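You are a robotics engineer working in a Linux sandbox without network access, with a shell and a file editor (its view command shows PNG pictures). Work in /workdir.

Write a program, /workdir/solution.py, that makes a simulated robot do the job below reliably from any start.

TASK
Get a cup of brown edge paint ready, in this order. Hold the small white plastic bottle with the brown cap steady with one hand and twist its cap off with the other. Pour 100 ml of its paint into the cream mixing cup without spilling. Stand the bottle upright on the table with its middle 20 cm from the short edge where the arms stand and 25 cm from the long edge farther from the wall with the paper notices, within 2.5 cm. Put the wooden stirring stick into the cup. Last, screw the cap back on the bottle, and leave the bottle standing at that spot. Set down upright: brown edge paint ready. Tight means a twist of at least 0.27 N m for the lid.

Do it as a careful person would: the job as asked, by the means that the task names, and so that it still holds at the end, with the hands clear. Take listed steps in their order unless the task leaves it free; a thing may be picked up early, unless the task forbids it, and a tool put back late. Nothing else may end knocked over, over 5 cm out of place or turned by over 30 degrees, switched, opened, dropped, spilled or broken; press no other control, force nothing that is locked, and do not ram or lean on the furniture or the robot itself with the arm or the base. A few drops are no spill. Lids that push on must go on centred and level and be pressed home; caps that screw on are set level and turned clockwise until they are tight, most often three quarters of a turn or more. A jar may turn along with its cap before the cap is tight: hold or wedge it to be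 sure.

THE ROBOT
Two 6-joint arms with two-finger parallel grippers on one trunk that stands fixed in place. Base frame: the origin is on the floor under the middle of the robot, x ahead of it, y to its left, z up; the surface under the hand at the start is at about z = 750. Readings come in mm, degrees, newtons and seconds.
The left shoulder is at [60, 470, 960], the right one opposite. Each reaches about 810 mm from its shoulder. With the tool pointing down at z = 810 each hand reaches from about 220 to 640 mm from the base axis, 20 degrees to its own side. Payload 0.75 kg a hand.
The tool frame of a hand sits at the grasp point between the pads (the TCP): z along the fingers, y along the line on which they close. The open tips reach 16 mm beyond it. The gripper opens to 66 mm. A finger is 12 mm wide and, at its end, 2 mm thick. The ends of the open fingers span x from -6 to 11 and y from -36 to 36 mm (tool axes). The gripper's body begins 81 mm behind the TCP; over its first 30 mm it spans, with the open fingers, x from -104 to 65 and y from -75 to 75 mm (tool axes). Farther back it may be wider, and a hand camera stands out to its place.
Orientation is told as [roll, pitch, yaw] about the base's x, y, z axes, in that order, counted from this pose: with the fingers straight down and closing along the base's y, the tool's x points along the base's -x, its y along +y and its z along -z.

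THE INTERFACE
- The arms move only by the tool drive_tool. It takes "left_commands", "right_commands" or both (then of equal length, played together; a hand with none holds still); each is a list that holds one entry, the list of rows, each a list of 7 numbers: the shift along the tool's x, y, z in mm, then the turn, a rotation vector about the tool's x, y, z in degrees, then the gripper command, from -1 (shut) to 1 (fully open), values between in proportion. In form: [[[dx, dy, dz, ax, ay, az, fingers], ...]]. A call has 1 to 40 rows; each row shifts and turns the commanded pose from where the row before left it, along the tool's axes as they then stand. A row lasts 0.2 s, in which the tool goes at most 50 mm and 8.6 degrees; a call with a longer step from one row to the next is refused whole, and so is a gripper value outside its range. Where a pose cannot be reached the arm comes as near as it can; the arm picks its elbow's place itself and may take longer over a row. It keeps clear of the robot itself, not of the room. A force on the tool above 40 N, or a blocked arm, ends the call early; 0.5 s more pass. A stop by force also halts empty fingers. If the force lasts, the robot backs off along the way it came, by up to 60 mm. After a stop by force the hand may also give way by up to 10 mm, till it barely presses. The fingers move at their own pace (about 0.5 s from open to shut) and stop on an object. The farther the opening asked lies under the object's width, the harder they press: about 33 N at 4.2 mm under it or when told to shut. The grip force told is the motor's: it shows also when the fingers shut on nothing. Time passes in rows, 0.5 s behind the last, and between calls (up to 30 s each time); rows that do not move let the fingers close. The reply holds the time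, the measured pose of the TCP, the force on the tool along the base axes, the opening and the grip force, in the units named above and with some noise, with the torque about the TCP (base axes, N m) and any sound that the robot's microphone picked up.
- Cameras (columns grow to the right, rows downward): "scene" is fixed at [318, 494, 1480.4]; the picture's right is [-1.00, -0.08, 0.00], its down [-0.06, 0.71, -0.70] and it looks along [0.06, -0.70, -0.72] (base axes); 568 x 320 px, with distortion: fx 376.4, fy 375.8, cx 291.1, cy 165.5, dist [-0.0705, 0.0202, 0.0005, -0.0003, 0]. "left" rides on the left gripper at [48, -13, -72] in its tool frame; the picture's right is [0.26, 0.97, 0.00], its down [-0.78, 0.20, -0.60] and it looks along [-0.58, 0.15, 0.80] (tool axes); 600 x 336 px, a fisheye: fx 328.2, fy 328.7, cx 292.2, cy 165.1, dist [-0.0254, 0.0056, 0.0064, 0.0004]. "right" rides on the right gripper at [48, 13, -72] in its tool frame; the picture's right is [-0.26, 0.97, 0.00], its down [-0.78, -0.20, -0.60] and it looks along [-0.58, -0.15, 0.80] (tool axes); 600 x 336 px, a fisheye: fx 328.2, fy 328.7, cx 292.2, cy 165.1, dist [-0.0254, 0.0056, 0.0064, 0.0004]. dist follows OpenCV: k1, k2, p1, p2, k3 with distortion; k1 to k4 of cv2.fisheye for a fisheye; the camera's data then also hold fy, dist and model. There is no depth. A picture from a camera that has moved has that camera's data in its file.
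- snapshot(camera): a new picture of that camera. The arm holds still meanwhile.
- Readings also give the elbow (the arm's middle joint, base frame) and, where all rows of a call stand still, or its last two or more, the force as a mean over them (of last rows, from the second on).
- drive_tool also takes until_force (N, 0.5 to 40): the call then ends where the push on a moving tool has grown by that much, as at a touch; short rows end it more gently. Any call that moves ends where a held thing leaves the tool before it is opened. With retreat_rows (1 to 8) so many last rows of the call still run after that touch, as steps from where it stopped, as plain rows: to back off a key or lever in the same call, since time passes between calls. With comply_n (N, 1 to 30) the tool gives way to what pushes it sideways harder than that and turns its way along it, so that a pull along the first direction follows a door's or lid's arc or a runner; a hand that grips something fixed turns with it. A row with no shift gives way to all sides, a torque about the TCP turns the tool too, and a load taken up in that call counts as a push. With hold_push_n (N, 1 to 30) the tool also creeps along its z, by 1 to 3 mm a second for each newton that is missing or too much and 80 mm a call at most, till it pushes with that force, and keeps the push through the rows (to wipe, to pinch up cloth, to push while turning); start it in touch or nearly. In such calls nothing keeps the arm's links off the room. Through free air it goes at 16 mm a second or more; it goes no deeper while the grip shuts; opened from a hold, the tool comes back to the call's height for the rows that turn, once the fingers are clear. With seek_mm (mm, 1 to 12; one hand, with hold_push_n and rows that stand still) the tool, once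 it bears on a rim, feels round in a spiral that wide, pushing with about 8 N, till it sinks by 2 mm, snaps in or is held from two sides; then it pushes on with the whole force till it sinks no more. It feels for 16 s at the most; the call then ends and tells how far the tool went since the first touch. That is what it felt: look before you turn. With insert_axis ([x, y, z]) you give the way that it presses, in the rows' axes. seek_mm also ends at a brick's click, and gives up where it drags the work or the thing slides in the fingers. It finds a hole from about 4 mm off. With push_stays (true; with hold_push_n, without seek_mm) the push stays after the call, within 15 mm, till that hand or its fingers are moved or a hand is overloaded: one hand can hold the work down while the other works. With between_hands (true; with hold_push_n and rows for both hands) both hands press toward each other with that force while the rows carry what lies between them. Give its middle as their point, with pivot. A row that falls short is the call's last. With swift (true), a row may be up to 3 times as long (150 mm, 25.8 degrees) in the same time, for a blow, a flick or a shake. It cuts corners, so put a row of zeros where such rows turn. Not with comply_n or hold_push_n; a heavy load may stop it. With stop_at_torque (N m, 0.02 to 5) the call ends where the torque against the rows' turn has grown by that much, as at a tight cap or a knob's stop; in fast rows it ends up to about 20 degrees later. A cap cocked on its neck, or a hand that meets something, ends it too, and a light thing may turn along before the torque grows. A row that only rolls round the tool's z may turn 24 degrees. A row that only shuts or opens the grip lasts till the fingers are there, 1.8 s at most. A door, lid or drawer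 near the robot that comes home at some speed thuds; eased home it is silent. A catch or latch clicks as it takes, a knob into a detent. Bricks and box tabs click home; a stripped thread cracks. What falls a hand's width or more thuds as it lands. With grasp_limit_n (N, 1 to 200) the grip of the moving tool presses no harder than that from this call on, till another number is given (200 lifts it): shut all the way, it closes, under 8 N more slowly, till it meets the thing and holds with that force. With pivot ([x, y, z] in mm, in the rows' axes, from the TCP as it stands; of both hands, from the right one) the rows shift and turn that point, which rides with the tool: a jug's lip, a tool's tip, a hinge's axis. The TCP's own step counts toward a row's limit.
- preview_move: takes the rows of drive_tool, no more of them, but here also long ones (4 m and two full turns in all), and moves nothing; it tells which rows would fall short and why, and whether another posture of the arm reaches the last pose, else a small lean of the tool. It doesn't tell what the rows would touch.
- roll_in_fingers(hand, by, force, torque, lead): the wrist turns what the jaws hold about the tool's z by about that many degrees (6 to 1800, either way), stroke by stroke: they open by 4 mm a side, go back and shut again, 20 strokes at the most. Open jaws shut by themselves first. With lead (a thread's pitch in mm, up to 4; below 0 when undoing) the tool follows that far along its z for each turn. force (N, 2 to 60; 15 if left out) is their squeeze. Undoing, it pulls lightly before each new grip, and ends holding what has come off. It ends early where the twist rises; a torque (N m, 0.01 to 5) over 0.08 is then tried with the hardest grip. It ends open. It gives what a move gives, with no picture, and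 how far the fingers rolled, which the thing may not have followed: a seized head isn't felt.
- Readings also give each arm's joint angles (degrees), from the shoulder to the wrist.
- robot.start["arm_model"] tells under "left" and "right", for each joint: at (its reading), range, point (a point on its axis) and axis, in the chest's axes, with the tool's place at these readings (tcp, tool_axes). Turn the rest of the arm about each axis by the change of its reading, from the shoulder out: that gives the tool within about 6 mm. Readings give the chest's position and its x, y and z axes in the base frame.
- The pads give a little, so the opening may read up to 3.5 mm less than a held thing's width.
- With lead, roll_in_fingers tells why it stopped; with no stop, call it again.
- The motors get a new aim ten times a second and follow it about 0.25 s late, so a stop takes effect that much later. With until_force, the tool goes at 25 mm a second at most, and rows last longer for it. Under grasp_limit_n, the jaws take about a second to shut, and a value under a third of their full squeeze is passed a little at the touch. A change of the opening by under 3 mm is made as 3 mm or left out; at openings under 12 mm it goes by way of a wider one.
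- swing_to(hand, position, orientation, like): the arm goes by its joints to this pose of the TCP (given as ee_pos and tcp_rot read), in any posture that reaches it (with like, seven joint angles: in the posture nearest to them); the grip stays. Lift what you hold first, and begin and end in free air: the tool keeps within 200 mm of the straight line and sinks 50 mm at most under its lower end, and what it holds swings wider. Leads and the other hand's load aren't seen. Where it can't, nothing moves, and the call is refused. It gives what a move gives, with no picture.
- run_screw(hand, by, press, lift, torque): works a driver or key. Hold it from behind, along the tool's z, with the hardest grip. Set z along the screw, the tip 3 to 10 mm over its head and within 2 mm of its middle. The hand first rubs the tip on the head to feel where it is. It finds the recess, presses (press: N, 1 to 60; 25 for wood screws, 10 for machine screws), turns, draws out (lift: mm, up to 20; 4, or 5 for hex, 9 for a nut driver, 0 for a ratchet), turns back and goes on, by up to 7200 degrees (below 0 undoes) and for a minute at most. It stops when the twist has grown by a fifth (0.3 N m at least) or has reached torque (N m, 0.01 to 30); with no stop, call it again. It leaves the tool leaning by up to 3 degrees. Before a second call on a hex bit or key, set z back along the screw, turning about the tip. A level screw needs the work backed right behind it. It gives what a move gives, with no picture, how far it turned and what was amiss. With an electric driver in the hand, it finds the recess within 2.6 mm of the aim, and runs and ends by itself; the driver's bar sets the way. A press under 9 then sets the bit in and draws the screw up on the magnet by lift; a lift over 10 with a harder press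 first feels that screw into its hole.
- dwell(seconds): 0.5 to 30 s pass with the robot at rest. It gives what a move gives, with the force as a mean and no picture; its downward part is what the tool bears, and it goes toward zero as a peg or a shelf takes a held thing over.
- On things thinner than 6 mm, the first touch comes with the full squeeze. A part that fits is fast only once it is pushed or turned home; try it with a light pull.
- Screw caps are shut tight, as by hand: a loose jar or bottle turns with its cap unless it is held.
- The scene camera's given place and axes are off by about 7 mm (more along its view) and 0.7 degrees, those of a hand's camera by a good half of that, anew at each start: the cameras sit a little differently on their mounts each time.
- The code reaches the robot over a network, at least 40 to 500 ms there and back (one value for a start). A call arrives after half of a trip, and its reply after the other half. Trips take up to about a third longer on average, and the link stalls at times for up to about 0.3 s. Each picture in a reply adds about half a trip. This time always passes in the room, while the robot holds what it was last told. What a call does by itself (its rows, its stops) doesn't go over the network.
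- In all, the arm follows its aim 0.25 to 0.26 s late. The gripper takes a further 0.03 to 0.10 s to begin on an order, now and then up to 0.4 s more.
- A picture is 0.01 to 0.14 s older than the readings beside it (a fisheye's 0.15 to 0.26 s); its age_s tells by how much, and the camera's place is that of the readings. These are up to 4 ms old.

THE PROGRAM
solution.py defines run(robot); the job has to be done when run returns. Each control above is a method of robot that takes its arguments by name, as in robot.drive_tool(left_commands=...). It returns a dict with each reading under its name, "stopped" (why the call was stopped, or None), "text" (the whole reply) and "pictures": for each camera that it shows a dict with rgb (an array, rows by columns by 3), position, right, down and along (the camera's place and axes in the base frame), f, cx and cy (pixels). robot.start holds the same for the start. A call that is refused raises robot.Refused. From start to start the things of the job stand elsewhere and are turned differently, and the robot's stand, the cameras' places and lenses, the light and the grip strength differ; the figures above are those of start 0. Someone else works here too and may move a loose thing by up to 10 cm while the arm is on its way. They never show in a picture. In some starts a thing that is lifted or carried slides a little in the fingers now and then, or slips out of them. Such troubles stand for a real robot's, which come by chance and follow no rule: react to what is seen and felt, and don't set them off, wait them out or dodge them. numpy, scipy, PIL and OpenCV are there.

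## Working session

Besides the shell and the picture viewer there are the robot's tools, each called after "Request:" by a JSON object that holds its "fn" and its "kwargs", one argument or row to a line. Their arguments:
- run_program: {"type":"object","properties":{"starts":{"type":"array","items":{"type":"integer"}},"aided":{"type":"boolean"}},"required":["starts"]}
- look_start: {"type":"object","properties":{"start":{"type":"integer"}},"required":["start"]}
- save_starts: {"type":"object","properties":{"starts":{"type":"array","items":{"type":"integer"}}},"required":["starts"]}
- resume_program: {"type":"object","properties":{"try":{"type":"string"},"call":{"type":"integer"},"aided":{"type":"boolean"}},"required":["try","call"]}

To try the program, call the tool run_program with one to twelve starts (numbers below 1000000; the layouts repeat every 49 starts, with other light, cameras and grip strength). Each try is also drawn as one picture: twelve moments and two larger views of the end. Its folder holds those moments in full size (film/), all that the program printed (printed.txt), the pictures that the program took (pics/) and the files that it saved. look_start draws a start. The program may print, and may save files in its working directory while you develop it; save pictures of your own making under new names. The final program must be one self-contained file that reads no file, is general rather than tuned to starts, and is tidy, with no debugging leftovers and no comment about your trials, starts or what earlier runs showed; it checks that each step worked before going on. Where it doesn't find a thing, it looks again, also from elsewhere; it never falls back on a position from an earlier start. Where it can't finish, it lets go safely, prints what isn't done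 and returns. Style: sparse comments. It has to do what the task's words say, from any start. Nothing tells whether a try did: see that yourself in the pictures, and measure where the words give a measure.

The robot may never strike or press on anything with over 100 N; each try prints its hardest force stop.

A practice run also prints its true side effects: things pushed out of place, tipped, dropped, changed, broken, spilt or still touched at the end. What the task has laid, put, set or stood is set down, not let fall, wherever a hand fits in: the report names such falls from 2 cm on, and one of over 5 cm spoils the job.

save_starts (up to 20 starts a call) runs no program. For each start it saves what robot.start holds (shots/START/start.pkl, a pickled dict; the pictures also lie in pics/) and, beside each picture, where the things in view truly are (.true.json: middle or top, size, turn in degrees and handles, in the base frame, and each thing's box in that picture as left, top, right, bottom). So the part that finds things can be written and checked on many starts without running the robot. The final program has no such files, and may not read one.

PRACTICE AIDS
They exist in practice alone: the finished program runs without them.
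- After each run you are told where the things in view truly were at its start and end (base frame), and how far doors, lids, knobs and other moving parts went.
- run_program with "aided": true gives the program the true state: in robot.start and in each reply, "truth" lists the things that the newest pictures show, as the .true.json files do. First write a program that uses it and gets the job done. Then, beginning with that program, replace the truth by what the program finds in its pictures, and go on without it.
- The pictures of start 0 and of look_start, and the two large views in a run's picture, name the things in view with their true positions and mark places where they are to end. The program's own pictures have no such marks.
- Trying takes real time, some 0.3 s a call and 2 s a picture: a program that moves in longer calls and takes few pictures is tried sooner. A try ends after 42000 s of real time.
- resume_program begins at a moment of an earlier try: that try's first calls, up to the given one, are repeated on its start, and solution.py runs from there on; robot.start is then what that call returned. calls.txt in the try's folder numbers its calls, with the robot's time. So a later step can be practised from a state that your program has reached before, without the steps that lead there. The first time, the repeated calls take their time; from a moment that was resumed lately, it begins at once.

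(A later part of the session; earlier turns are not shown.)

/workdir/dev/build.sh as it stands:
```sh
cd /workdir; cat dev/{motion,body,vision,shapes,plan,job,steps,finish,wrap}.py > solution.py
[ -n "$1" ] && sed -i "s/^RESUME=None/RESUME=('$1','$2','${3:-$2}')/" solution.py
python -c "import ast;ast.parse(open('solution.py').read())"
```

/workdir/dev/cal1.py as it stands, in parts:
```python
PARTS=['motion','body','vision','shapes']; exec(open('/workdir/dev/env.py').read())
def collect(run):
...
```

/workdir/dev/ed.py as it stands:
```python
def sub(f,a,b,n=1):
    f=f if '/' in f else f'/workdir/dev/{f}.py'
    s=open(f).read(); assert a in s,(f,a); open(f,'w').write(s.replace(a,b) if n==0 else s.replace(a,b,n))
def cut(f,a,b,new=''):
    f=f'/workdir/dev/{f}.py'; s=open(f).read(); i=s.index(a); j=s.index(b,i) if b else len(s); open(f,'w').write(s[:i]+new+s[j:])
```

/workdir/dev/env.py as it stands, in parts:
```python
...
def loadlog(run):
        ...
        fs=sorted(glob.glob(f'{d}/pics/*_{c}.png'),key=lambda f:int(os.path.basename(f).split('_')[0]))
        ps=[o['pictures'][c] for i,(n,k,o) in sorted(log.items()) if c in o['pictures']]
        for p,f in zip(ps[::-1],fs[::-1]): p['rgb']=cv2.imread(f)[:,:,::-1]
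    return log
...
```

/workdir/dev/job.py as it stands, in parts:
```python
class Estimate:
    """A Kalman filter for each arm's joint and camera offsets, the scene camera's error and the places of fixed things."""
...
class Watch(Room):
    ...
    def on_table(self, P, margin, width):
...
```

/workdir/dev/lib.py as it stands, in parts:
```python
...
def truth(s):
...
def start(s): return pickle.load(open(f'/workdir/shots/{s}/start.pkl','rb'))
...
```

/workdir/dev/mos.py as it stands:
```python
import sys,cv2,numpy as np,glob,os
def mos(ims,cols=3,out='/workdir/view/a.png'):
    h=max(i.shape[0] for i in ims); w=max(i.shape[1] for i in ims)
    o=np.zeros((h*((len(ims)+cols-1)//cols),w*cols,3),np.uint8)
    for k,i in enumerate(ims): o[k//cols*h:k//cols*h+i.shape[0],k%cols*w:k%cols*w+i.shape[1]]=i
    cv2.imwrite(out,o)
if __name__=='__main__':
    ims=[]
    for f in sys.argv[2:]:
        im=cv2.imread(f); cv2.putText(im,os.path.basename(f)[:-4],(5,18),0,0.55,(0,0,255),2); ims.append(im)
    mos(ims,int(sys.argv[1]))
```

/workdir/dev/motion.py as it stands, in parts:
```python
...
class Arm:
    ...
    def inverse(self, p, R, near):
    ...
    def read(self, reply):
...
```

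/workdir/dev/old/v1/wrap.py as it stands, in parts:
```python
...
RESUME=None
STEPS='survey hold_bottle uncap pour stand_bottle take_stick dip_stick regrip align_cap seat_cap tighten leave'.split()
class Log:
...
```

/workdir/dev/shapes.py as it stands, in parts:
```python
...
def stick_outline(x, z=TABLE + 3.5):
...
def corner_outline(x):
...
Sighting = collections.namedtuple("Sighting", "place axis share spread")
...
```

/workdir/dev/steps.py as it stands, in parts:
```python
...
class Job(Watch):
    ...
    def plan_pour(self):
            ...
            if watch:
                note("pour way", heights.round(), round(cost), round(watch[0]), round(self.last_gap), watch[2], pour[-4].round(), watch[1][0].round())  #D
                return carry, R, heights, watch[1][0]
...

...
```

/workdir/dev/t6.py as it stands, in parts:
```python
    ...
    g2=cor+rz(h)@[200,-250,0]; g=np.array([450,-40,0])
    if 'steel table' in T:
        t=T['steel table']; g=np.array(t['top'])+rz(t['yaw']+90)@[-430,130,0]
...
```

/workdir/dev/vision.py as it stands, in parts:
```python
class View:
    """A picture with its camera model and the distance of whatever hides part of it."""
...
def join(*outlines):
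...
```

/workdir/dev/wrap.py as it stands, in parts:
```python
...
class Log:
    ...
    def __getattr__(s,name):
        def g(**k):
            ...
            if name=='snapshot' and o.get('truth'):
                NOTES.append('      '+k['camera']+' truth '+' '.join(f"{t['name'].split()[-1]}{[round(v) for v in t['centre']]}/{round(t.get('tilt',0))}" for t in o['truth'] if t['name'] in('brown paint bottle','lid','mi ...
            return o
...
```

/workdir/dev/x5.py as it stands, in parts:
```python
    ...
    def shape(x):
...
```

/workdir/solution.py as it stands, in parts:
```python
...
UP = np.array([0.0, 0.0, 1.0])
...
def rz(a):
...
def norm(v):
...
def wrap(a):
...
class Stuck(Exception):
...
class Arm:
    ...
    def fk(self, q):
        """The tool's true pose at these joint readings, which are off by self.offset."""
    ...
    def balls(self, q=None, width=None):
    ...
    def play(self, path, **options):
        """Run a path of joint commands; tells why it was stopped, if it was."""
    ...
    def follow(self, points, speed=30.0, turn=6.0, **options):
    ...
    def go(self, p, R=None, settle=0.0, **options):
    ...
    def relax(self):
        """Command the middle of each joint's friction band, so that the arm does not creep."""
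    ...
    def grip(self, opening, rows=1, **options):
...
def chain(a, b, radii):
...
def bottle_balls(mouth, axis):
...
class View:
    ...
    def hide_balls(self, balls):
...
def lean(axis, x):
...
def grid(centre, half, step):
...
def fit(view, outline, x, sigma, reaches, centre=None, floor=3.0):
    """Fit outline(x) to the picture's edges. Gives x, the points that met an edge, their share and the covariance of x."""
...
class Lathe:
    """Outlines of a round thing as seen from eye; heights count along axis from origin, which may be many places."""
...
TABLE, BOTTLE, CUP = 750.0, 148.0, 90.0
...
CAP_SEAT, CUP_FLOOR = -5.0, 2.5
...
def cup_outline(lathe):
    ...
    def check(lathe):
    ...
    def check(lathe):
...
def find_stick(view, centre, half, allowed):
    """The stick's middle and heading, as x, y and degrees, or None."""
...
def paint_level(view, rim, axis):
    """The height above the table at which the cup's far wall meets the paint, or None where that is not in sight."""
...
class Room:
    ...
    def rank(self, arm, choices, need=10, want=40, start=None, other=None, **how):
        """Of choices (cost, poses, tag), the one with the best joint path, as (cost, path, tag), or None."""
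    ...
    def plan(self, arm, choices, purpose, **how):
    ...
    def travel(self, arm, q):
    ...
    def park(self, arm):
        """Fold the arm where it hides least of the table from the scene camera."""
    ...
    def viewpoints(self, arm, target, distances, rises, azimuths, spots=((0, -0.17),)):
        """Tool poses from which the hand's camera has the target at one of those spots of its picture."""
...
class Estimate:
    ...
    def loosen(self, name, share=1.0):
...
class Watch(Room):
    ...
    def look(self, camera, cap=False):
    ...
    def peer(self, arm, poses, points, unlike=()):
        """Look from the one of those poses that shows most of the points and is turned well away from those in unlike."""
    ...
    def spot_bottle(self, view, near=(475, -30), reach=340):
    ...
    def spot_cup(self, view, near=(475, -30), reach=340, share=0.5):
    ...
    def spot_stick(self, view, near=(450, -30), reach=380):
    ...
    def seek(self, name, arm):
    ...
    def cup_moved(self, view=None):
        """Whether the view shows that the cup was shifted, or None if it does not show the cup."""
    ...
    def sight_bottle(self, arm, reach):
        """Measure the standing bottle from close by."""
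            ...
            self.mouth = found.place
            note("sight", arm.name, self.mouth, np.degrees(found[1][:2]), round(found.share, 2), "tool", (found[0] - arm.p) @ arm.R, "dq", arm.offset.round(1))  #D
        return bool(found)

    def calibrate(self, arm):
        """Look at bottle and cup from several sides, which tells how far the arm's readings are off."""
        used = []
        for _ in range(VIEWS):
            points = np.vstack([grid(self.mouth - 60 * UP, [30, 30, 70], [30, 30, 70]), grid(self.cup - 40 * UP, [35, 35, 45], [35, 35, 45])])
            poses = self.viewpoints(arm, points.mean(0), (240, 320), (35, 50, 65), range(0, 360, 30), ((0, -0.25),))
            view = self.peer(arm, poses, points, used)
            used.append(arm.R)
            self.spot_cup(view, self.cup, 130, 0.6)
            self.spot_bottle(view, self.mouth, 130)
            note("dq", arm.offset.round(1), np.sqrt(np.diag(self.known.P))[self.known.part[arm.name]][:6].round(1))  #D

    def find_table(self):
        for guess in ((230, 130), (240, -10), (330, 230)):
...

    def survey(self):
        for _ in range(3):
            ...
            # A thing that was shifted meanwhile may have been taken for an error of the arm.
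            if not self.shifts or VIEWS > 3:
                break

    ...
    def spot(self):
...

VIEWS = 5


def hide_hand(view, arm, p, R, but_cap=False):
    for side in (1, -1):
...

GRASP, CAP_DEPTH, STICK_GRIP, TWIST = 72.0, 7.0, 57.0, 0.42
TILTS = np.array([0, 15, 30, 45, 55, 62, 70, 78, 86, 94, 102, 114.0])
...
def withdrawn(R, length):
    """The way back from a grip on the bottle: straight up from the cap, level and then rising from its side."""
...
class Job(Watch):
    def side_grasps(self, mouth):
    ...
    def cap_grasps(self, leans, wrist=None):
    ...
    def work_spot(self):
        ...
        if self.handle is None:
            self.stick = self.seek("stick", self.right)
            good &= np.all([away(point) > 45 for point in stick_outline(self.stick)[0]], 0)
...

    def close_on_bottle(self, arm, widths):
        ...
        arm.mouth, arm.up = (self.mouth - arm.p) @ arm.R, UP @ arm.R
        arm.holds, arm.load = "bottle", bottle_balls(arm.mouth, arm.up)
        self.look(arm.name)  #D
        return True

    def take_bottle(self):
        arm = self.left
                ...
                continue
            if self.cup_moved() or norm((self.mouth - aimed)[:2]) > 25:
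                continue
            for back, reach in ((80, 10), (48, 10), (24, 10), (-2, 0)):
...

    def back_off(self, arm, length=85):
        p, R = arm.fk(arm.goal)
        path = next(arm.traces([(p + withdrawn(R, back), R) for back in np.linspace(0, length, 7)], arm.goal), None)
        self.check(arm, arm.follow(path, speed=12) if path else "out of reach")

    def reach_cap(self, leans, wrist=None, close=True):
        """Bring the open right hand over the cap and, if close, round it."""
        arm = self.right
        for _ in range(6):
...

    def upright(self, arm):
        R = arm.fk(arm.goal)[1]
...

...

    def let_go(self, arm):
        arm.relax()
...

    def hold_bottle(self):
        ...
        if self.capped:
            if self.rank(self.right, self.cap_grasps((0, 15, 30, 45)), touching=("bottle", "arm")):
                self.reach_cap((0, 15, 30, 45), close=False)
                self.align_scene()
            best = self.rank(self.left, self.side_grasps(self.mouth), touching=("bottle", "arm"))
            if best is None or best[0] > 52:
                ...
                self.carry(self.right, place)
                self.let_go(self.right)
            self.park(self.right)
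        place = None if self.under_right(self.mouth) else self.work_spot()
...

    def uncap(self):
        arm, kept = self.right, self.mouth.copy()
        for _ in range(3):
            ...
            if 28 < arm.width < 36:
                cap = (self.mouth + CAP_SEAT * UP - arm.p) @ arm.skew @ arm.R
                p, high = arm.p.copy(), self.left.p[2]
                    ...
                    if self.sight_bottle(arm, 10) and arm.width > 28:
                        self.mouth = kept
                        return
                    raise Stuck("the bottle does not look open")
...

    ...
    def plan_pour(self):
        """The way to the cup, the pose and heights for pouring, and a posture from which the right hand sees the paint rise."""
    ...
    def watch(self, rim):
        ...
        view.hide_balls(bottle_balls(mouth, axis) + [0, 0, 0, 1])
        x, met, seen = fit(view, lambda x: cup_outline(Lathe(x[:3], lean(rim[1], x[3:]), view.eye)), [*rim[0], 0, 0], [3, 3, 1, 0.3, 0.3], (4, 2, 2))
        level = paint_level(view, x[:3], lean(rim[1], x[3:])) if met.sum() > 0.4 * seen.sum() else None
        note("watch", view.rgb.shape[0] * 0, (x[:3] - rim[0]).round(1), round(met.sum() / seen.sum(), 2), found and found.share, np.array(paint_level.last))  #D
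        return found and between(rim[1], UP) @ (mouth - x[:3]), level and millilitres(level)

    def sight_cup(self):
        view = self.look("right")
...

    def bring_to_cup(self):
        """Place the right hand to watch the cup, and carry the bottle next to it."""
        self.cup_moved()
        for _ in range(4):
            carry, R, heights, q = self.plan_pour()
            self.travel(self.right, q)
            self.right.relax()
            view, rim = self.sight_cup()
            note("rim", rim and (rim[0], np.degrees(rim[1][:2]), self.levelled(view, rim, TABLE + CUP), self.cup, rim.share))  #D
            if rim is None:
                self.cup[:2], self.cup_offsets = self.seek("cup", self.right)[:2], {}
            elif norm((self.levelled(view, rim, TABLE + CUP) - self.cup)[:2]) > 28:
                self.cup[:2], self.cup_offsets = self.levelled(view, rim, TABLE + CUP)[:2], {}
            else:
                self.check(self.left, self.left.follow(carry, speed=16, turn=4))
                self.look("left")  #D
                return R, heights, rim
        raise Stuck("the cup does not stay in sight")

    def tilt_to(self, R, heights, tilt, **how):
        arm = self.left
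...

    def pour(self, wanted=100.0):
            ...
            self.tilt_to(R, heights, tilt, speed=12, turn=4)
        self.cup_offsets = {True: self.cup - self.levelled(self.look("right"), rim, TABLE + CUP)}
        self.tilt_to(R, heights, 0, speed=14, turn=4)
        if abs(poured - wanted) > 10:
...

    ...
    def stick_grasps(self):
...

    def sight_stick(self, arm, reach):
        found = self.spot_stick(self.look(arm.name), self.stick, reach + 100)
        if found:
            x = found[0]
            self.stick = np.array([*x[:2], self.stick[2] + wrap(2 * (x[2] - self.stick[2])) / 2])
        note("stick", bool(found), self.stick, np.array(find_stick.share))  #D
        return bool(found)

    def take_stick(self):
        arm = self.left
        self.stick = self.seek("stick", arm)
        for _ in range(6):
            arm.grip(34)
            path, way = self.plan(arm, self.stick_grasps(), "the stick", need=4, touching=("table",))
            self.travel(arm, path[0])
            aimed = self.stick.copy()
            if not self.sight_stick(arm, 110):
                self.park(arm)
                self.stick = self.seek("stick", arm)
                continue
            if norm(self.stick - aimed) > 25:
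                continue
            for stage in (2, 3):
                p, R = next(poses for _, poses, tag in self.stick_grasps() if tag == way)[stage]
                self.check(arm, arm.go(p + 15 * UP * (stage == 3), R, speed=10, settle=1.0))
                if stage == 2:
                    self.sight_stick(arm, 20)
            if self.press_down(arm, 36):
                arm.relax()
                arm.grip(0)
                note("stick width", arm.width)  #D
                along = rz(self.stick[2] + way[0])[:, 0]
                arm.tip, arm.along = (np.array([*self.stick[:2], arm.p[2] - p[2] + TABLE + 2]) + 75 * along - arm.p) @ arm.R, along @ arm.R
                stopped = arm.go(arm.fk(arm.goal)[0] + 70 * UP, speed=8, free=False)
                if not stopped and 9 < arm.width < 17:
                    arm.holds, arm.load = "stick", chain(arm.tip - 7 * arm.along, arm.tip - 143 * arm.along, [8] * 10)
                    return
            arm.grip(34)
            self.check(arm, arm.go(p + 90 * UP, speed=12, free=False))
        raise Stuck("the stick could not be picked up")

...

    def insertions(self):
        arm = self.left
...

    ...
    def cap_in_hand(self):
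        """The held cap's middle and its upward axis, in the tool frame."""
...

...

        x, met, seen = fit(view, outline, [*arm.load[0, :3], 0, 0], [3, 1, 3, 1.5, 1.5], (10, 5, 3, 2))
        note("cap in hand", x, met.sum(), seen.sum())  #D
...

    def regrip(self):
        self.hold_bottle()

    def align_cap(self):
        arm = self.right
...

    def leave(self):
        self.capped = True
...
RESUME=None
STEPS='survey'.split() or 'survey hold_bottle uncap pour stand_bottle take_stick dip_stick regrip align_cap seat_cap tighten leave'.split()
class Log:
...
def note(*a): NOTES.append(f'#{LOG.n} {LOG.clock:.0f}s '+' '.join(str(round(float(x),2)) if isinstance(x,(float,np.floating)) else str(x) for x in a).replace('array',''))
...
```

View /workdir/view/a.png

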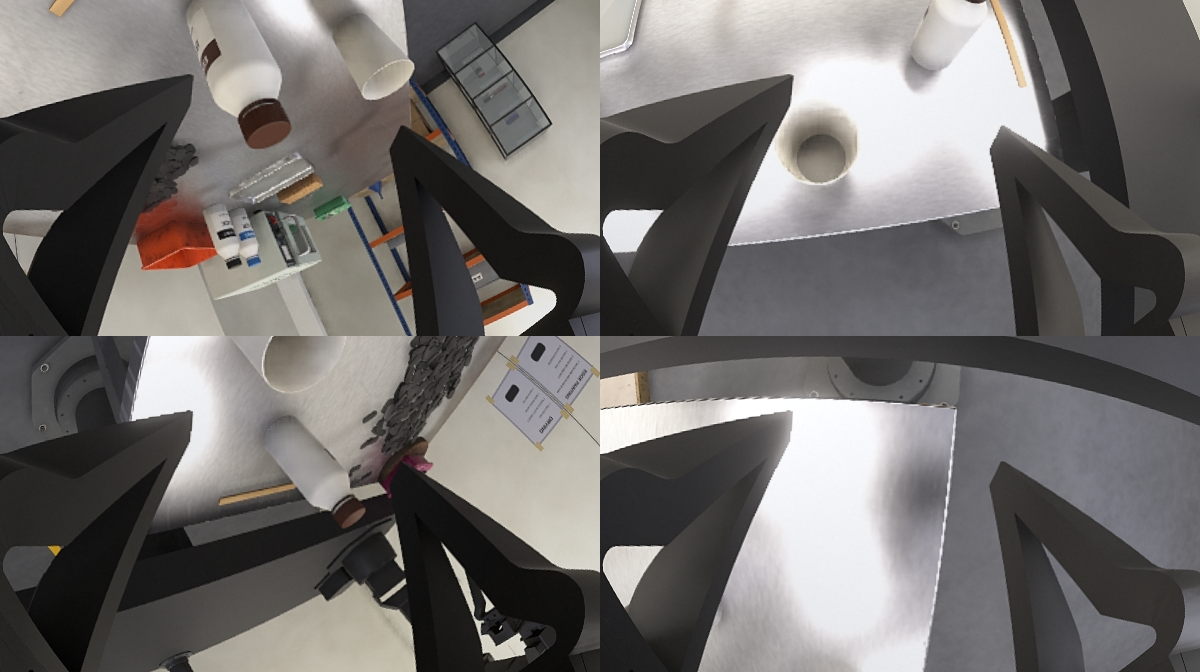

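```bash
cd /workdir/dev; cat > /tmp/e3.py <<'E'
import sys; sys.path.insert(0,'/workdir/dev')
from ed import *
cut('job','    def calibrate(self, arm):','    def find_table','''    def calibrate(self, arm):
        """Look at bottle and cup from several sides, which tells how far the arm's readings are off."""
        used, sightings = [], 0
        while sightings < 7 and len(used) < 6:
            points = np.vstack([grid(self.mouth - 65 * UP, [30, 30, 80], [30, 30, 80]), grid(self.cup - 40 * UP, [35, 35, 45], [35, 35, 45])])
            poses = self.viewpoints(arm, points.mean(0), (250, 330), (30, 42, 54), range(0, 360, 30), ((0, -0.17),))
            view = self.peer(arm, poses, points, used)
            used.append(arm.R)
            sightings += bool(self.spot_cup(view, self.cup, 130, 0.6)) + bool(self.spot_bottle(view, self.mouth, 130))
        note("dq", len(used), arm.offset.round(1), np.sqrt(np.diag(self.known.P))[self.known.part[arm.name]][:6].round(1))  #D

''')
sub('job',' or VIEWS > 3','')
sub('job','VIEWS = 5\n\n\n','')
sub('job','''    def survey(self):''','''    def bottle_put(self, mouth):
        self.mouth, self.known["bottle"][:] = mouth, mouth[:2]
        self.known.loosen("bottle", 0.01)

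    def survey(self):''')

sub('steps','''        arm.holds, arm.load = "bottle", bottle_balls(arm.mouth, arm.up)
''','''        arm.holds, arm.load = "bottle", bottle_balls(arm.mouth, arm.up)
        self.bottle_put(self.mouth)
''')
cut('steps','    def take_bottle(self):','    def back_off','''    def find_again(self, name, arm):
        self.park(arm)
        self.seek(name, arm)

    def take_bottle(self):
        arm = self.left
        arm.grip(66)
        for _ in range(6):
            aimed = self.mouth.copy()
            path, R = self.plan(arm, self.side_grasps(aimed), "the bottle", touching=("bottle",))
            self.travel(arm, path[0])
            if not self.sight_bottle(arm, 130):
                self.find_again("bottle", arm)
                continue
            if self.cup_moved() or norm((self.mouth - aimed)[:2]) > 15:
                continue
            for back, reach in ((48, 10), (24, 10), (-2, 0)):
                self.check(arm, arm.go(self.mouth - GRASP * UP + withdrawn(R, back), R, speed=10, settle=1.0))
                if reach and not self.sight_bottle(arm, reach):
                    break
            else:
                if self.close_on_bottle(arm, (46, 58)):
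                    return
            self.back_off(arm)
        raise Stuck("the bottle could not be gripped")

''')
cut('steps','    def reach_cap(','    def upright','''    def reach_cap(self, leans, wrist=None):
        """Bring the open right hand round the cap."""
        arm = self.right
        for _ in range(6):
            aimed = self.mouth.copy()
            path, R = self.plan(arm, self.cap_grasps(leans, wrist), "the cap", touching=("bottle", "arm"))
            self.travel(arm, path[0])
            if not self.sight_bottle(arm, 130):
                self.find_again("bottle", arm)
                continue
            if norm((self.mouth - aimed)[:2]) > 15:
                continue
            for high, tolerance in ((35, 1.0), (0, 0.7), (0, 0.5), (0, 0.5)):
                target = self.mouth + CAP_SEAT * UP - CAP_DEPTH * R[:, 2] + high * UP
                if norm((target - arm.p) * [1, 1, 0.5]) < 0.7:
                    break
                self.check(arm, arm.go(target, R, speed=8, settle=tolerance))
                arm.relax()
                if not self.sight_bottle(arm, 10):
                    break
            if norm(self.mouth + CAP_SEAT * UP - CAP_DEPTH * R[:, 2] - arm.p) < 2.5:
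                return
            self.back_off(arm, 50)
        raise Stuck("the cap could not be reached")

''')
cut('steps','        p, R = arm.fk(arm.goal)\n        for depth in range(21','    def let_go','''        if not self.press_down(arm, 20, 40):
            raise Stuck("the bottle does not come to rest on the table")
        self.bottle_put(arm.p + arm.R @ arm.mouth)

    def press_down(self, arm, first, most):
        """Lower the hand till it falls short of its command, and tell whether it did."""
        p = arm.fk(arm.goal)[0]
        for depth in range(first, most + 1, 3):
            self.check(arm, arm.go(p - depth * UP, speed=4, free=False))
            note("down", depth, (arm.p - p).round(1), arm.force.round())  #D
            if arm.p[2] > p[2] - depth + 3.5:
                arm.relax()
                return True
        return False

''')
cut('steps','            if self.rank(self.right, self.cap_grasps((0, 15, 30, 45))','            best = self.rank(self.left, self.side_grasps(self.mouth)')
sub('steps','''                self.let_go(self.right)
            self.park(self.right)''','''                self.let_go(self.right)
                self.park(self.right)''')
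sub('steps','self.stick = self.seek("stick", self.right)','self.seek("stick", self.right)')
sub('steps',' - arm.p) @ arm.skew @ arm.R',' - arm.p) @ arm.R')
sub('steps','arm, kept = self.right, self.mouth.copy()','arm = self.right')
sub('steps','''                        self.mouth = kept
''','')
cut('steps','        x, met, seen = fit(view, lambda x: cup_outline','        return found and between','''        x, _, share, _ = fit(view, lambda x: cup_outline(Lathe(x[:3], lean(rim[1], x[3:]), view.eye)), [*rim[0], 0, 0], [3, 3, 1, 0.3, 0.3], (4, 2, 2))
        level = paint_level(view, x[:3], lean(rim[1], x[3:])) if share > 0.35 else None
        note("watch", view.rgb.shape[0] * 0, (x[:3] - rim[0]).round(1), round(share, 2), found and found.share, np.array(paint_level.last))  #D
''')
cut('steps','    def sight_cup(self):','    def tilt_to','''    def bring_to_cup(self):
        """Place the right hand to watch the cup, and carry the bottle next to it."""
        self.cup_moved()
        for _ in range(4):
            carry, R, heights, q = self.plan_pour()
            self.travel(self.right, q)
            self.right.relax()
            view, aimed = self.look("right"), self.cup
            view.hide_balls(self.left.balls())
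            rim = self.spot_cup(view, self.cup, 130)
            note("rim", rim and (rim[0], np.degrees(rim[1][:2]), self.cup, rim.share))  #D
            if not rim:
                self.find_again("cup", self.right)
            elif norm(self.cup - aimed) < 10:
                self.check(self.left, self.left.follow(carry, speed=16, turn=4))
                self.look("left")  #D
                return R, heights, rim
        raise Stuck("the cup does not stay in sight")

''')
cut('steps','        self.cup_offsets = {True','        self.tilt_to(R, heights, 0')
sub('steps','''        self.cup_moved()
        self.carry(self.left, self.spot() + (self.cup[2] - TABLE - CUP) * UP)''','''        self.cup_moved()
        self.carry(self.left, self.spot())''')

cut('finish','    def sight_stick(','    def insertions','''    def sight_stick(self, arm, reach):
        heading = self.stick[2]
        found = self.spot_stick(self.look(arm.name), self.stick, reach + 100)
        self.stick[2] = heading + wrap(2 * (self.stick[2] - heading)) / 2
        note("stick", found, self.stick, np.array(find_stick.share))  #D
        return found

    def take_stick(self):
        arm = self.left
        self.seek("stick", arm)
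        note("stick", self.stick)  #D
        for _ in range(6):
            arm.grip(32)
            path, way = self.plan(arm, self.stick_grasps(), "the stick", need=4, touching=("table",))
            self.travel(arm, path[0])
            aimed = self.stick.copy()
            if not self.sight_stick(arm, 110):
                self.find_again("stick", arm)
                continue
            if norm(self.stick - aimed) > 25:
                continue
            for stage in (2, 3):
                p, R = next(poses for _, poses, tag in self.stick_grasps() if tag == way)[stage]
                self.check(arm, arm.go(p + 10 * UP * (stage == 3), R, speed=10, settle=1.0))
                if stage == 2:
                    self.sight_stick(arm, 20)
            if self.press_down(arm, 13, 28):
                self.check(arm, arm.go(arm.p - 1.5 * UP, speed=4, free=False))
                arm.grip(0)
                note("stick width", arm.width, arm.force, arm.p - p)  #D
                along = rz(self.stick[2] + way[0])[:, 0]
                arm.tip, arm.along = (np.array([*self.stick[:2], arm.p[2] - p[2] + TABLE + 2]) + 75 * along - arm.p) @ arm.R, along @ arm.R
                stopped = arm.go(arm.fk(arm.goal)[0] + 70 * UP, speed=8, free=False)
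                if not stopped and 9 < arm.width < 17:
                    arm.holds, arm.load = "stick", chain(arm.tip - 7 * arm.along, arm.tip - 143 * arm.along, [8] * 10)
                    return
            arm.grip(32)
            self.check(arm, arm.go(p + 90 * UP, speed=12, free=False))
        raise Stuck("the stick could not be picked up")

''')
cut('finish','        x, met, seen = fit(view, outline, [*arm.load','    def regrip','''        found = fit(view, outline, [*arm.load[0, :3], 0, 0], [3, 1, 3, 1.5, 1.5], (10, 5, 3, 2))
        note("cap in hand", found.x, found.share, arm.load[0, :3])  #D
        if found.share > 0.45:
            arm.load[0, :3] = found.x[:3]

''')
cut('finish','    def align_cap(self):','    def leave','''    def sight_mouth(self, reach):
        if not self.sight_bottle(self.right, reach):
            raise Stuck("the bottle's mouth is not in sight")

    def cap_offset(self):
        arm = self.right
        return arm.p + arm.R @ arm.load[0, :3] - self.mouth

    def seat_cap(self):
        """Set the cap level on the neck, trying the likeliest place next wherever it lands on the rim."""
        arm = self.right
        path, R = self.plan(arm, self.cap_grasps((0,), -160), "the bottle's mouth", touching=("bottle", "arm"))
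        self.travel(arm, path[0])
        self.cap_in_hand()
        self.sight_mouth(36)
        for high in (35, 13):
            self.check(arm, arm.go(self.mouth + high * UP - R @ arm.load[0, :3], R, speed=8, settle=1.0))
            arm.relax()
            self.sight_mouth(10)
        places, drift = grid(0, [5, 5, 0], 0.4), np.zeros(3)
        fits = np.linalg.norm(places - places[:, None], axis=-1) < 0.9
        odds = np.exp(-0.5 * (places**2).sum(1) / 1.6**2)
        for _ in range(25):
            aimed = places[(fits @ odds).argmax()]
            target = self.mouth + aimed - drift - R @ arm.load[0, :3]
            self.check(arm, arm.go(target + 11.5 * UP, R, speed=4, settle=0.5))
            hover = self.cap_offset()  #D
            self.check(arm, arm.go(target + 0.5 * UP, R, speed=2, free=False))
            landed = self.cap_offset()
            note("hop", aimed, hover, landed, arm.force.round())  #D
            if landed[2] < 4.5:
                self.check(arm, arm.go(target - 8 * UP, R, speed=2, free=False))
                note("pressed", self.cap_offset(), arm.force)  #D
                self.look("right")  #D
                return
            odds[np.linalg.norm((places - landed)[:, :2], axis=1) < 0.9] *= 0.15
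            drift += 0.5 * (landed - aimed) * [1, 1, 0]
            self.look("right")  #D
        raise Stuck("the cap does not go over the neck")

    def roll(self, angle, step=8.0, **options):
        """Turn the right hand about its own axis, clockwise from above."""
        arm, rows = self.right, math.ceil(abs(angle) / step)
        arm.goal = arm.goal + [0, 0, 0, 0, 0, angle]
        return arm.play(arm.cmd + np.outer(np.arange(1, rows + 1) / rows, [0, 0, 0, 0, 0, angle]), **options)

    def tighten(self):
        """Turn the cap till it resists firmly; gives how far it went and the greatest twist."""
        arm, turned, slack, twists = self.right, 0, 3, [0]
        while turned < 700 and twists[-1] < TWIST and sum(twist > 0.25 for twist in twists) < 30:
            before = arm.q[5]
            if before > 160:
                if self.cap_offset()[2] > -1.5:
                    break
                arm.relax()
                arm.grip(46, rows=2)
                self.roll(-150)
                arm.grip(0)
                continue
            if slack < 3:
                self.roll(np.clip((TWIST + 0.06 - arm.twist) / WRIST_SPRING, 0.6, 3))
                slack = slack + 1 if abs(arm.twist) < 0.13 else 0
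            elif self.roll(min(168 - before, 100 if turned < 150 else 60), 5 if turned < 150 else 1.5, stop_at_torque=0.12):
                slack = 0
            turned += arm.q[5] - before
            twists.append(arm.twist)
            note("twist", turned, arm.twist, self.cap_offset(), arm.reply.get("sound"))  #D
        self.look("right")  #D
        return turned, max(twists)

''')
sub('steps','GRASP, CAP_DEPTH, STICK_GRIP, TWIST = 72.0, 7.0, 57.0, 0.42','GRASP, CAP_DEPTH, STICK_GRIP = 72.0, 7.0, 57.0\nTWIST, WRIST_SPRING = 0.43, 0.19')
sub('wrap',"STEPS='survey'.split() or 'survey hold","STEPS='survey hold")
sub('wrap'," align_cap","")
E
python /tmp/e3.py; bash build.sh; grep -n "skew\|bias\|levelled\|cup_offsets\|align_scene\|cap_height" ../solution.py; python -m pyflakes ../solution.py 2>&1 | head
```

```text
python3.13: No module named pyflakes
```

```bash
cd /workdir/dev; cat > mock.py <<'E'
PARTS=['motion','body','vision','shapes','plan','job','steps','finish']; exec(open('/workdir/dev/env.py').read())
import time,traceback
NOTES=[]
def note(*a): NOTES.append(a)
class Fake:
    def __init__(s,n): s.start=start(n); s.T=truth(n)
def put(self,q): self.q=np.array(q,float); self.p,self.R=self.fk(self.q)
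def fplay(self,path,**o): self.cmd=np.array(path[-1]); put(self,self.goal)
Arm.play=fplay
def ffollow(self,points,**o):
    self.goal=np.array(points[-1],float); self.cmd=self.goal.copy(); put(self,self.goal)
    low=0
    if self.holds=='bottle' and (self.R@self.up)[2]>.99: low=898-(self.p+self.R@self.mouth)[2]
    elif self.name=='left' and self.p[2]<790: low=max(750-(self.p+self.R@[x,0,16.5])[2] for x in(-2,8))
    if low>0: put(self,self.inverse(self.p+low*UP,self.R,self.q+self.offset)-self.offset)
Arm.follow=ffollow; Arm.settle=lambda *a,**k:None
def frelax(s): s.goal=s.q.copy()
Arm.relax=frelax
def fgrip(s,o,**k): s.width=o if o else (31.9 if s.name=='right' else 51 if s.p[2]>800 else 13)
Arm.grip=fgrip
find_stick.share=0,0
class M(Job):
    def look(s,camera,cap=False):
        v=View(s.robot.start['pictures'][camera],camera); return v
    def spot_bottle(s,*a): s.mouth=s.mouth if s.mouth is not None else s.m0.copy(); return True
    def spot_cup(s,*a): s.cup=s.c0.copy(); return Sighting(s.cup,UP,1,None)
    def spot_stick(s,*a): t=s.robot.T['stirring stick']; s.stick=np.r_[t['centre'][:2],t['yaw']]+s.jit[2]*[1,1,.5]; return True
    def sight_bottle(s,arm,reach): return True
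    def cap_in_hand(s): pass
    def sight_handle(s,v): return True
    def cup_moved(s,v=None): return False
    def tighten(s): s.right.follow([s.right.goal+[0,0,0,0,0,260]])
    def find_table(s):
        c=np.r_[s.t0[:2],750]; h=s.t0[2]
        for corner,heading,distance in((np.array([230,130,750.]),0,330),(c,h,210)):
            poses=s.viewpoints(s.left, corner + rz(heading) @ [25, -35, 0], [distance], [89], [0], ((0, -0.17), (0, 0.1)))
            s.peer(s.left, poses, corner_outline([*corner[:2], heading, heading])[0])
        s.known['table'][:]=s.t0
    def pour(s):
        R,H,rim=s.bring_to_cup(); [s.tilt_to(R,H,t) for t in(50,100,0)]
def setup(n,seed=0,moved=0):
    r=Fake(n); j=M(r); T=r.T; rng=np.random.default_rng(seed*100+n)
    j.jit=rng.normal(0,3,(3,3))*[1,1,0]*(seed>0)
    if seed:
        for a in j.arms.values(): a.offset=rng.normal(0,1,6)*Estimate.HAND[:6]; put(a,a.q)
    j.m0=np.r_[T['brown paint bottle']['centre'][:2],898.]+j.jit[0]; j.c0=np.r_[T['mixing cup']['centre'][:2],840.]+j.jit[1]
    t=T.get('steel table',dict(top=[880,-170,750],yaw=-90)); h=t['yaw']+90; c=np.array(t['top'])+rz(h)@[-630,380,0]; j.t0=np.r_[c[:2],h]
    while moved:
        d=rz(rng.uniform(0,360))[:,0]*rng.uniform(40,100); m,c=(j.m0+d,j.c0) if moved==1 else (j.m0,j.c0+d)
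        j.known['table'][:]=j.t0; j.spot_stick()
        if norm((m-c)[:2])>85 and j.on_table(np.array([m,c]),45,400).all() and norm((c-j.spot())[:2])>75 and min(np.linalg.norm((stick_outline(j.stick)[0]-x)[:,:2],axis=1).min() for x in(m,c))>40: j.m0,j.c0=m,c; break
    return j
STEPS='survey hold_bottle uncap pour stand_bottle take_stick dip_stick regrip seat_cap tighten leave'.split()
def short(a):
    if a[0]=='plan': return f'{"CARRY" if a[1][0]=="c" else a[1].split()[-1]}:{a[2]}/{a[4]}' if a[1]!='look' and (a[2]>30 or a[4]<12 or a[1][0]=='c') else ''
    return f'P:{a[2]},{a[3]}/{a[4]}{a[5]}' if a[0]=='pour way' else ''
if __name__=='__main__':
  seed,moved=([int(a) for a in sys.argv[2:]]+[0,0])[:2]
  for n in eval(sys.argv[1]):
    NOTES.clear(); t0=time.time(); err=''
    try:
        j=setup(n,seed,moved)
        for step in STEPS: getattr(j,step)()
    except Stuck as e: err=f'FAIL {step}: {e} {j.mouth[:2].round()} {j.cup[:2].round()} {j.spot()[:2].round()}'
    except Exception: err=traceback.format_exc()
    print(n,err,round(time.time()-t0),'|',' '.join(filter(None,map(short,NOTES))),flush=True)
E
export OMP_NUM_THREADS=1; python mock.py "[7,13]"; nohup python mock.py "range(49)" 1 > /tmp/mock1.txt 2>&1 &
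```

```text
7  5 | P:25,16/40(315, 210, 8) CARRY:32/15
13  5 | P:24,21/40(285, 210, 20) CARRY:25/40 stick:35/11
```

Request:
{"fn": "run_program", "kwargs": {
  "starts": [7,13,17],
  "aided": true
}}

```text
start 7: the program ran to its end; ended at 162 s after 91 calls; force stops 0; side effects: brown bottle is still touched; brown bottle/cap is still touched; picture: runs/023_start7/film.png
truly, at the start (base frame, mm): brown paint bottle middle [301.0, -144.0, 824.0], turned 167.0 degrees; mixing cup middle [484.0, 10.0, 795.0], turned -48.0 degrees; steel table top [830.0, -220.0, 750.0], turned -90.0 degrees; stirring stick middle [345.0, 10.0, 752.0], turned 158.0 degrees; lid middle [301.0, -144.0, 893.0], turned 167.0 degrees; leather tab middle [378.0, -317.0, 761.0], turned 74.0 degrees; leather tab middle [385.0, -340.0, 763.0], turned 6.0 degrees; leather tab middle [408.0, -299.0, 758.0], turned -36.0 degrees; leather tab middle [409.0, -277.0, 757.0], turned 5.0 degrees; leather tab middle [388.0, -325.0, 759.0], turned -56.0 degrees; leather tab middle [382.0, -270.0, 754.0], turned 33.0 degrees; leather tab middle [419.0, -258.0, 758.0], turned 1.0 degrees; leather tab middle [362.0, -342.0, 761.0], turned -64.0 degrees; leather tab middle [416.0, -268.0, 756.0], turned -33.0 degrees; leather tab middle [414.0, -295.0, 757.0], turned 11.0 degrees; leather tab middle [370.0, -275.0, 752.0], turned 75.0 degrees
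truly, at the end (base frame, mm): brown paint bottle middle [313.0, -136.0, 825.0], turned 179.0 degrees; mixing cup middle [484.0, 10.0, 795.0], turned -48.0 degrees; steel table top [830.0, -220.0, 750.0], turned -90.0 degrees; stirring stick middle [345.0, 10.0, 752.0], turned 158.0 degrees; lid middle [317.0, -138.0, 897.0], turned 138.0 degrees; leather tab middle [399.0, -224.0, 751.0], turned -45.0 degrees; leather tab middle [339.0, -272.0, 751.0], turned -40.0 degrees; leather tab middle [382.0, -270.0, 754.0], turned 33.0 degrees; leather tab middle [370.0, -275.0, 752.0], turned 75.0 degrees; leather tab middle [347.0, -286.0, 753.0], turned -79.0 degrees; leather tab middle [419.0, -258.0, 758.0], turned 1.0 degrees; leather tab middle [426.0, -253.0, 753.0], turned 3.0 degrees; leather tab middle [246.0, -286.0, 751.0], turned -66.0 degrees; leather tab middle [416.0, -268.0, 756.0], turned -33.0 degrees; leather tab middle [270.0, -297.0, 751.0], turned -68.0 degrees; leather tab middle [409.0, -277.0, 757.0], turned 5.0 degrees
truly, parts that move: pink paint box flap turns from 0 (shut) to 115 (open) degrees: -0 at the start, -0 to -0 on the way, -0 at the end; pink box roller turns from 0 (shut) to 360 (open) degrees: 0 at the start, 0 to 0 on the way, 0 at the end
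survey 0; hold_bottle 25; uncap 42; FAILED Stuck('the right hand was stopped: stopped in row 15 (right hand): the held thing left the tool; the commanded pose is now the measured one')

start 13: the program ran to its end; ended at 348 s after 258 calls; force stops 0; side effects: none; picture: runs/023_start13/film.png
truly, at the start (base frame, mm): brown paint bottle middle [368.0, -91.0, 824.0], turned -3.0 degrees; mixing cup middle [514.0, 28.0, 795.0], turned -66.0 degrees; steel table top [830.0, -270.0, 750.0], turned -90.0 degrees; stirring stick middle [250.0, -113.0, 752.0], turned -88.0 degrees; lid middle [368.0, -91.0, 893.0], turned -3.0 degrees; leather tab middle [419.0, -308.0, 758.0], turned 1.0 degrees; leather tab middle [399.0, -274.0, 751.0], turned -45.0 degrees; leather tab middle [416.0, -318.0, 756.0], turned -33.0 degrees; leather tab middle [382.0, -320.0, 754.0], turned 33.0 degrees; leather tab middle [409.0, -327.0, 757.0], turned 5.0 degrees; leather tab middle [370.0, -325.0, 752.0], turned 75.0 degrees; leather tab middle [426.0, -304.0, 753.0], turned 3.0 degrees; leather tab middle [445.0, -320.0, 758.0], turned -39.0 degrees; leather tab middle [408.0, -349.0, 758.0], turned -36.0 degrees; leather tab middle [338.0, -323.0, 751.0], turned -40.0 degrees; leather tab middle [347.0, -336.0, 753.0], turned -79.0 degrees
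truly, at the end (base frame, mm): brown paint bottle middle [410.0, -138.0, 824.0], turned 2.0 degrees; mixing cup middle [514.0, 28.0, 795.0], turned -66.0 degrees; stirring stick middle [530.0, 31.0, 819.0], turned -170.0 degrees; pink paint box flap middle [264.0, -502.0, 807.0], turned to -0.0 degrees (shut 0.0, open 115.0); edge paint box middle [260.0, -544.0, 788.0], turned -95.0 degrees; pink box roller middle [258.0, -574.0, 794.0], turned to 0.0 degrees (shut 0.0, open 360.0); leather tab middle [240.0, -418.0, 751.0], turned -58.0 degrees; leather tab middle [321.0, -425.0, 760.0], turned -30.0 degrees; leather tab middle [319.0, -446.0, 754.0], turned -45.0 degrees; leather tab middle [332.0, -426.0, 758.0], turned 3.0 degrees; leather tab middle [325.0, -468.0, 755.0], turned -63.0 degrees; round bamboo stand middle [274.0, -549.0, 759.0], turned -90.0 degrees; leather tab middle [323.0, -432.0, 753.0], turned -13.0 degrees; leather tab middle [343.0, -449.0, 759.0], turned -43.0 degrees; leather tab middle [326.0, -402.0, 754.0], turned 37.0 degrees; leather tab middle [224.0, -343.0, 751.0], turned -88.0 degrees
truly, parts that move: pink paint box flap turns from 0 (shut) to 115 (open) degrees: -0 at the start, -0 to -0 on the way, -0 at the end; pink box roller turns from 0 (shut) to 360 (open) degrees: 0 at the start, 0 to 0 on the way, 0 at the end
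survey 0; hold_bottle 26; uncap 50; pour 85; stand_bottle 155; take_stick 165; dip_stick 182; -> True; regrip 196; seat_cap 213; tighten 238; -> (np.float64(259.81385557709297), np.float64(0.43880962214588953)); leave 249; done 258 348.4 []

start 17: the program ran to its end; ended at 217 s after 76 calls; force stops 0; side effects: none; picture: runs/023_start17/film.png
truly, at the start (base frame, mm): brown paint bottle middle [355.0, -64.0, 824.0], turned -102.0 degrees; mixing cup middle [493.0, -109.0, 795.0], turned -119.0 degrees; steel table top [830.0, -220.0, 750.0], turned -90.0 degrees; stirring stick middle [261.0, 78.0, 752.0], turned 49.0 degrees; lid middle [355.0, -64.0, 893.0], turned -102.0 degrees; leather tab middle [399.0, -224.0, 751.0], turned -45.0 degrees; leather tab middle [339.0, -273.0, 751.0], turned -40.0 degrees; leather tab middle [382.0, -270.0, 754.0], turned 33.0 degrees; leather tab middle [347.0, -286.0, 753.0], turned -79.0 degrees; leather tab middle [370.0, -275.0, 752.0], turned 75.0 degrees; leather tab middle [419.0, -258.0, 758.0], turned 1.0 degrees; leather tab middle [246.0, -286.0, 751.0], turned -66.0 degrees; leather tab middle [270.0, -297.0, 751.0], turned -68.0 degrees; leather tab middle [416.0, -268.0, 756.0], turned -33.0 degrees; leather tab middle [409.0, -277.0, 757.0], turned 5.0 degrees; leather tab middle [426.0, -254.0, 753.0], turned 3.0 degrees
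truly, at the end (base frame, mm): brown paint bottle middle [355.0, -64.0, 824.0], turned -102.0 degrees; mixing cup middle [493.0, -109.0, 795.0], turned -119.0 degrees; steel table top [830.0, -220.0, 750.0], turned -90.0 degrees; stirring stick middle [261.0, 78.0, 752.0], turned 49.0 degrees; pink paint box flap middle [264.0, -452.0, 807.0], turned to -0.0 degrees (shut 0.0, open 115.0); edge paint box middle [260.0, -494.0, 788.0], turned -95.0 degrees; pink box roller middle [258.0, -524.0, 794.0], turned to 0.0 degrees (shut 0.0, open 360.0); round bamboo stand middle [274.0, -499.0, 759.0], turned -90.0 degrees; leather tab middle [240.0, -368.0, 751.0], turned -58.0 degrees; leather tab middle [321.0, -375.0, 760.0], turned -30.0 degrees; leather tab middle [325.0, -418.0, 755.0], turned -63.0 degrees; leather tab middle [319.0, -396.0, 754.0], turned -45.0 degrees; leather tab middle [332.0, -376.0, 758.0], turned 3.0 degrees; leather tab middle [343.0, -399.0, 759.0], turned -43.0 degrees; leather tab middle [323.0, -382.0, 753.0], turned -13.0 degrees; leather tab middle [344.0, -436.0, 755.0], turned -35.0 degrees
truly, parts that move: pink paint box flap turns from 0 (shut) to 115 (open) degrees: -0 at the start, -0 to -0 on the way, -0 at the end; pink box roller turns from 0 (shut) to 360 (open) degrees: 0 at the start, 0 to 0 on the way, 0 at the end
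survey 0; hold_bottle 51; FAILED Stuck('the bottle could not be gripped')
```

```bash
cd /workdir/dev; cat /tmp/mock1.txt
```

```text
0  4 | P:24,20/40(315, 210, 12) CARRY:29/16
1  5 | CARRY:6/40 P:25,50/40(270, 400, 14) CARRY:25/40
2  5 | P:28,53/40(210, 340, 28) CARRY:32/16
3  4 | P:24,20/37(300, 210, 16) CARRY:28/40
4  4 | bottle:43/19 P:23,18/40(330, 210, 10) CARRY:37/10 stick:33/23 bottle:45/19
5  5 | bottle:34/24 CARRY:22/24 P:24,17/40(300, 210, 16) CARRY:30/16
6  4 | CARRY:6/40 bottle:33/38 P:31,23/40(300, 210, 16) CARRY:25/40
7  6 | P:25,17/40(315, 210, 8) CARRY:31/16
8  5 | P:25,37/40(285, 250, 23) CARRY:25/40 CARRY:6/40 CARRY:6/40
9  6 | P:45,20/40(300, 210, 12) CARRY:26/40
10  5 | P:25,44/40(285, 340, 16) CARRY:25/40
11  4 | P:29,15/40(330, 210, 6) CARRY:29/16
12 FAIL hold_bottle: the left hand cannot reach [ 405. -153.  826.] [ 403. -152.] [399.   1.] [400. -90.] 4 | CARRY:6/40 bottle:62/23
13  5 | P:24,21/40(285, 210, 20) CARRY:27/40
14  5 | P:25,20/40(315, 210, 12) CARRY:29/16
15  6 | bottle:41/20 P:24,16/40(330, 210, 8) CARRY:57/23 stick:31/22 bottle:54/21
16  5 | bottle:37/36 CARRY:18/36 P:24,27/40(285, 210, 20) CARRY:25/40
17  5 | P:25,15/40(330, 210, 8) CARRY:29/16
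18  5 | bottle:31/40 P:39,26/40(300, 210, 18) CARRY:26/40
19  5 | CARRY:6/40 bottle:46/34 P:47,47/40(300, 400, 12) CARRY:50/20 stick:49/6 bottle:47/17
20  5 | cap:36/40 CARRY:6/40 P:25,51/40(285, 340, 16) CARRY:25/40 CARRY:6/40 CARRY:6/40
21 FAIL take_stick: the left hand finds no clear way to the stick [ 400. -140.] [565. -44.] [ 400. -140.] 4 | CARRY:6/40 P:27,23/37(270, 210, 18) CARRY:28/40
22  5 | P:44,19/40(285, 210, 18) CARRY:29/40 cup:34/18
23  5 | bottle:39/40 P:38,41/40(300, 340, 14) CARRY:28/37
24 FAIL take_stick: the left hand finds no clear way to the stick [ 450. -140.] [514.  63.] [ 450. -140.] 4 | CARRY:6/40 P:30,24/40(300, 210, 16) CARRY:34/40
25  4 | bottle:33/40 P:38,20/40(330, 210, 12) CARRY:61/17 bottle:48/25
26  4 | CARRY:6/40 P:30,26/40(285, 210, 18) CARRY:26/40
27  4 | CARRY:6/40 P:25,42/40(270, 340, 16) CARRY:25/40
28  5 | CARRY:6/40 bottle:59/17 P:35,35/40(315, 250, 22) CARRY:30/16 stick:36/19 bottle:32/25
29  4 | P:25,59/40(285, 210, 34) CARRY:24/40
30  5 | P:25,52/40(285, 340, 16) CARRY:25/40
31 FAIL survey: the left hand finds no clear way [501. -68.] [552. 131.] [ 200. -250.] 2 | 
32  4 | P:24,21/40(285, 210, 20) CARRY:25/40
33 FAIL stand_bottle: the left hand finds no clear way to carry the bottle [ 311. -217.] [445. -14.] [ 450. -140.] 4 | CARRY:6/40 P:29,11/40(315, 210, 8)
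34  4 | P:24,18/40(315, 210, 10) CARRY:29/16
35  4 | P:30,27/40(300, 210, 18) CARRY:25/40
36  4 | P:24,22/40(315, 210, 12) CARRY:36/40 stick:43/22
37  4 | P:26,23/40(300, 210, 14) CARRY:26/40 cup:31/21
38  5 | CARRY:8/40 P:26,79/40(180, 340, 48) CARRY:26/40
39  4 | CARRY:6/40 P:25,22/40(300, 210, 14) CARRY:24/40
40  5 | CARRY:6/40 P:25,67/40(270, 340, 40) CARRY:25/40 CARRY:6/40 CARRY:6/40
41  4 | P:24,23/40(300, 210, 16) CARRY:25/40
42  5 | P:25,31/40(285, 250, 18) CARRY:25/40
43  5 | P:24,26/40(300, 210, 18) CARRY:30/16 CARRY:8/38 CARRY:10/37
44  4 | P:34,21/40(285, 210, 18) CARRY:28/17 stick:42/4
45  5 | CARRY:6/40 P:25,52/40(270, 400, 16) CARRY:25/40
46  6 | CARRY:6/40 P:27,68/40(255, 340, 40) CARRY:36/40 CARRY:9/40 CARRY:17/40
47  4 | P:30,24/40(300, 210, 16) CARRY:25/40
48  4 | P:26,67/40(270, 340, 40) CARRY:26/40
```

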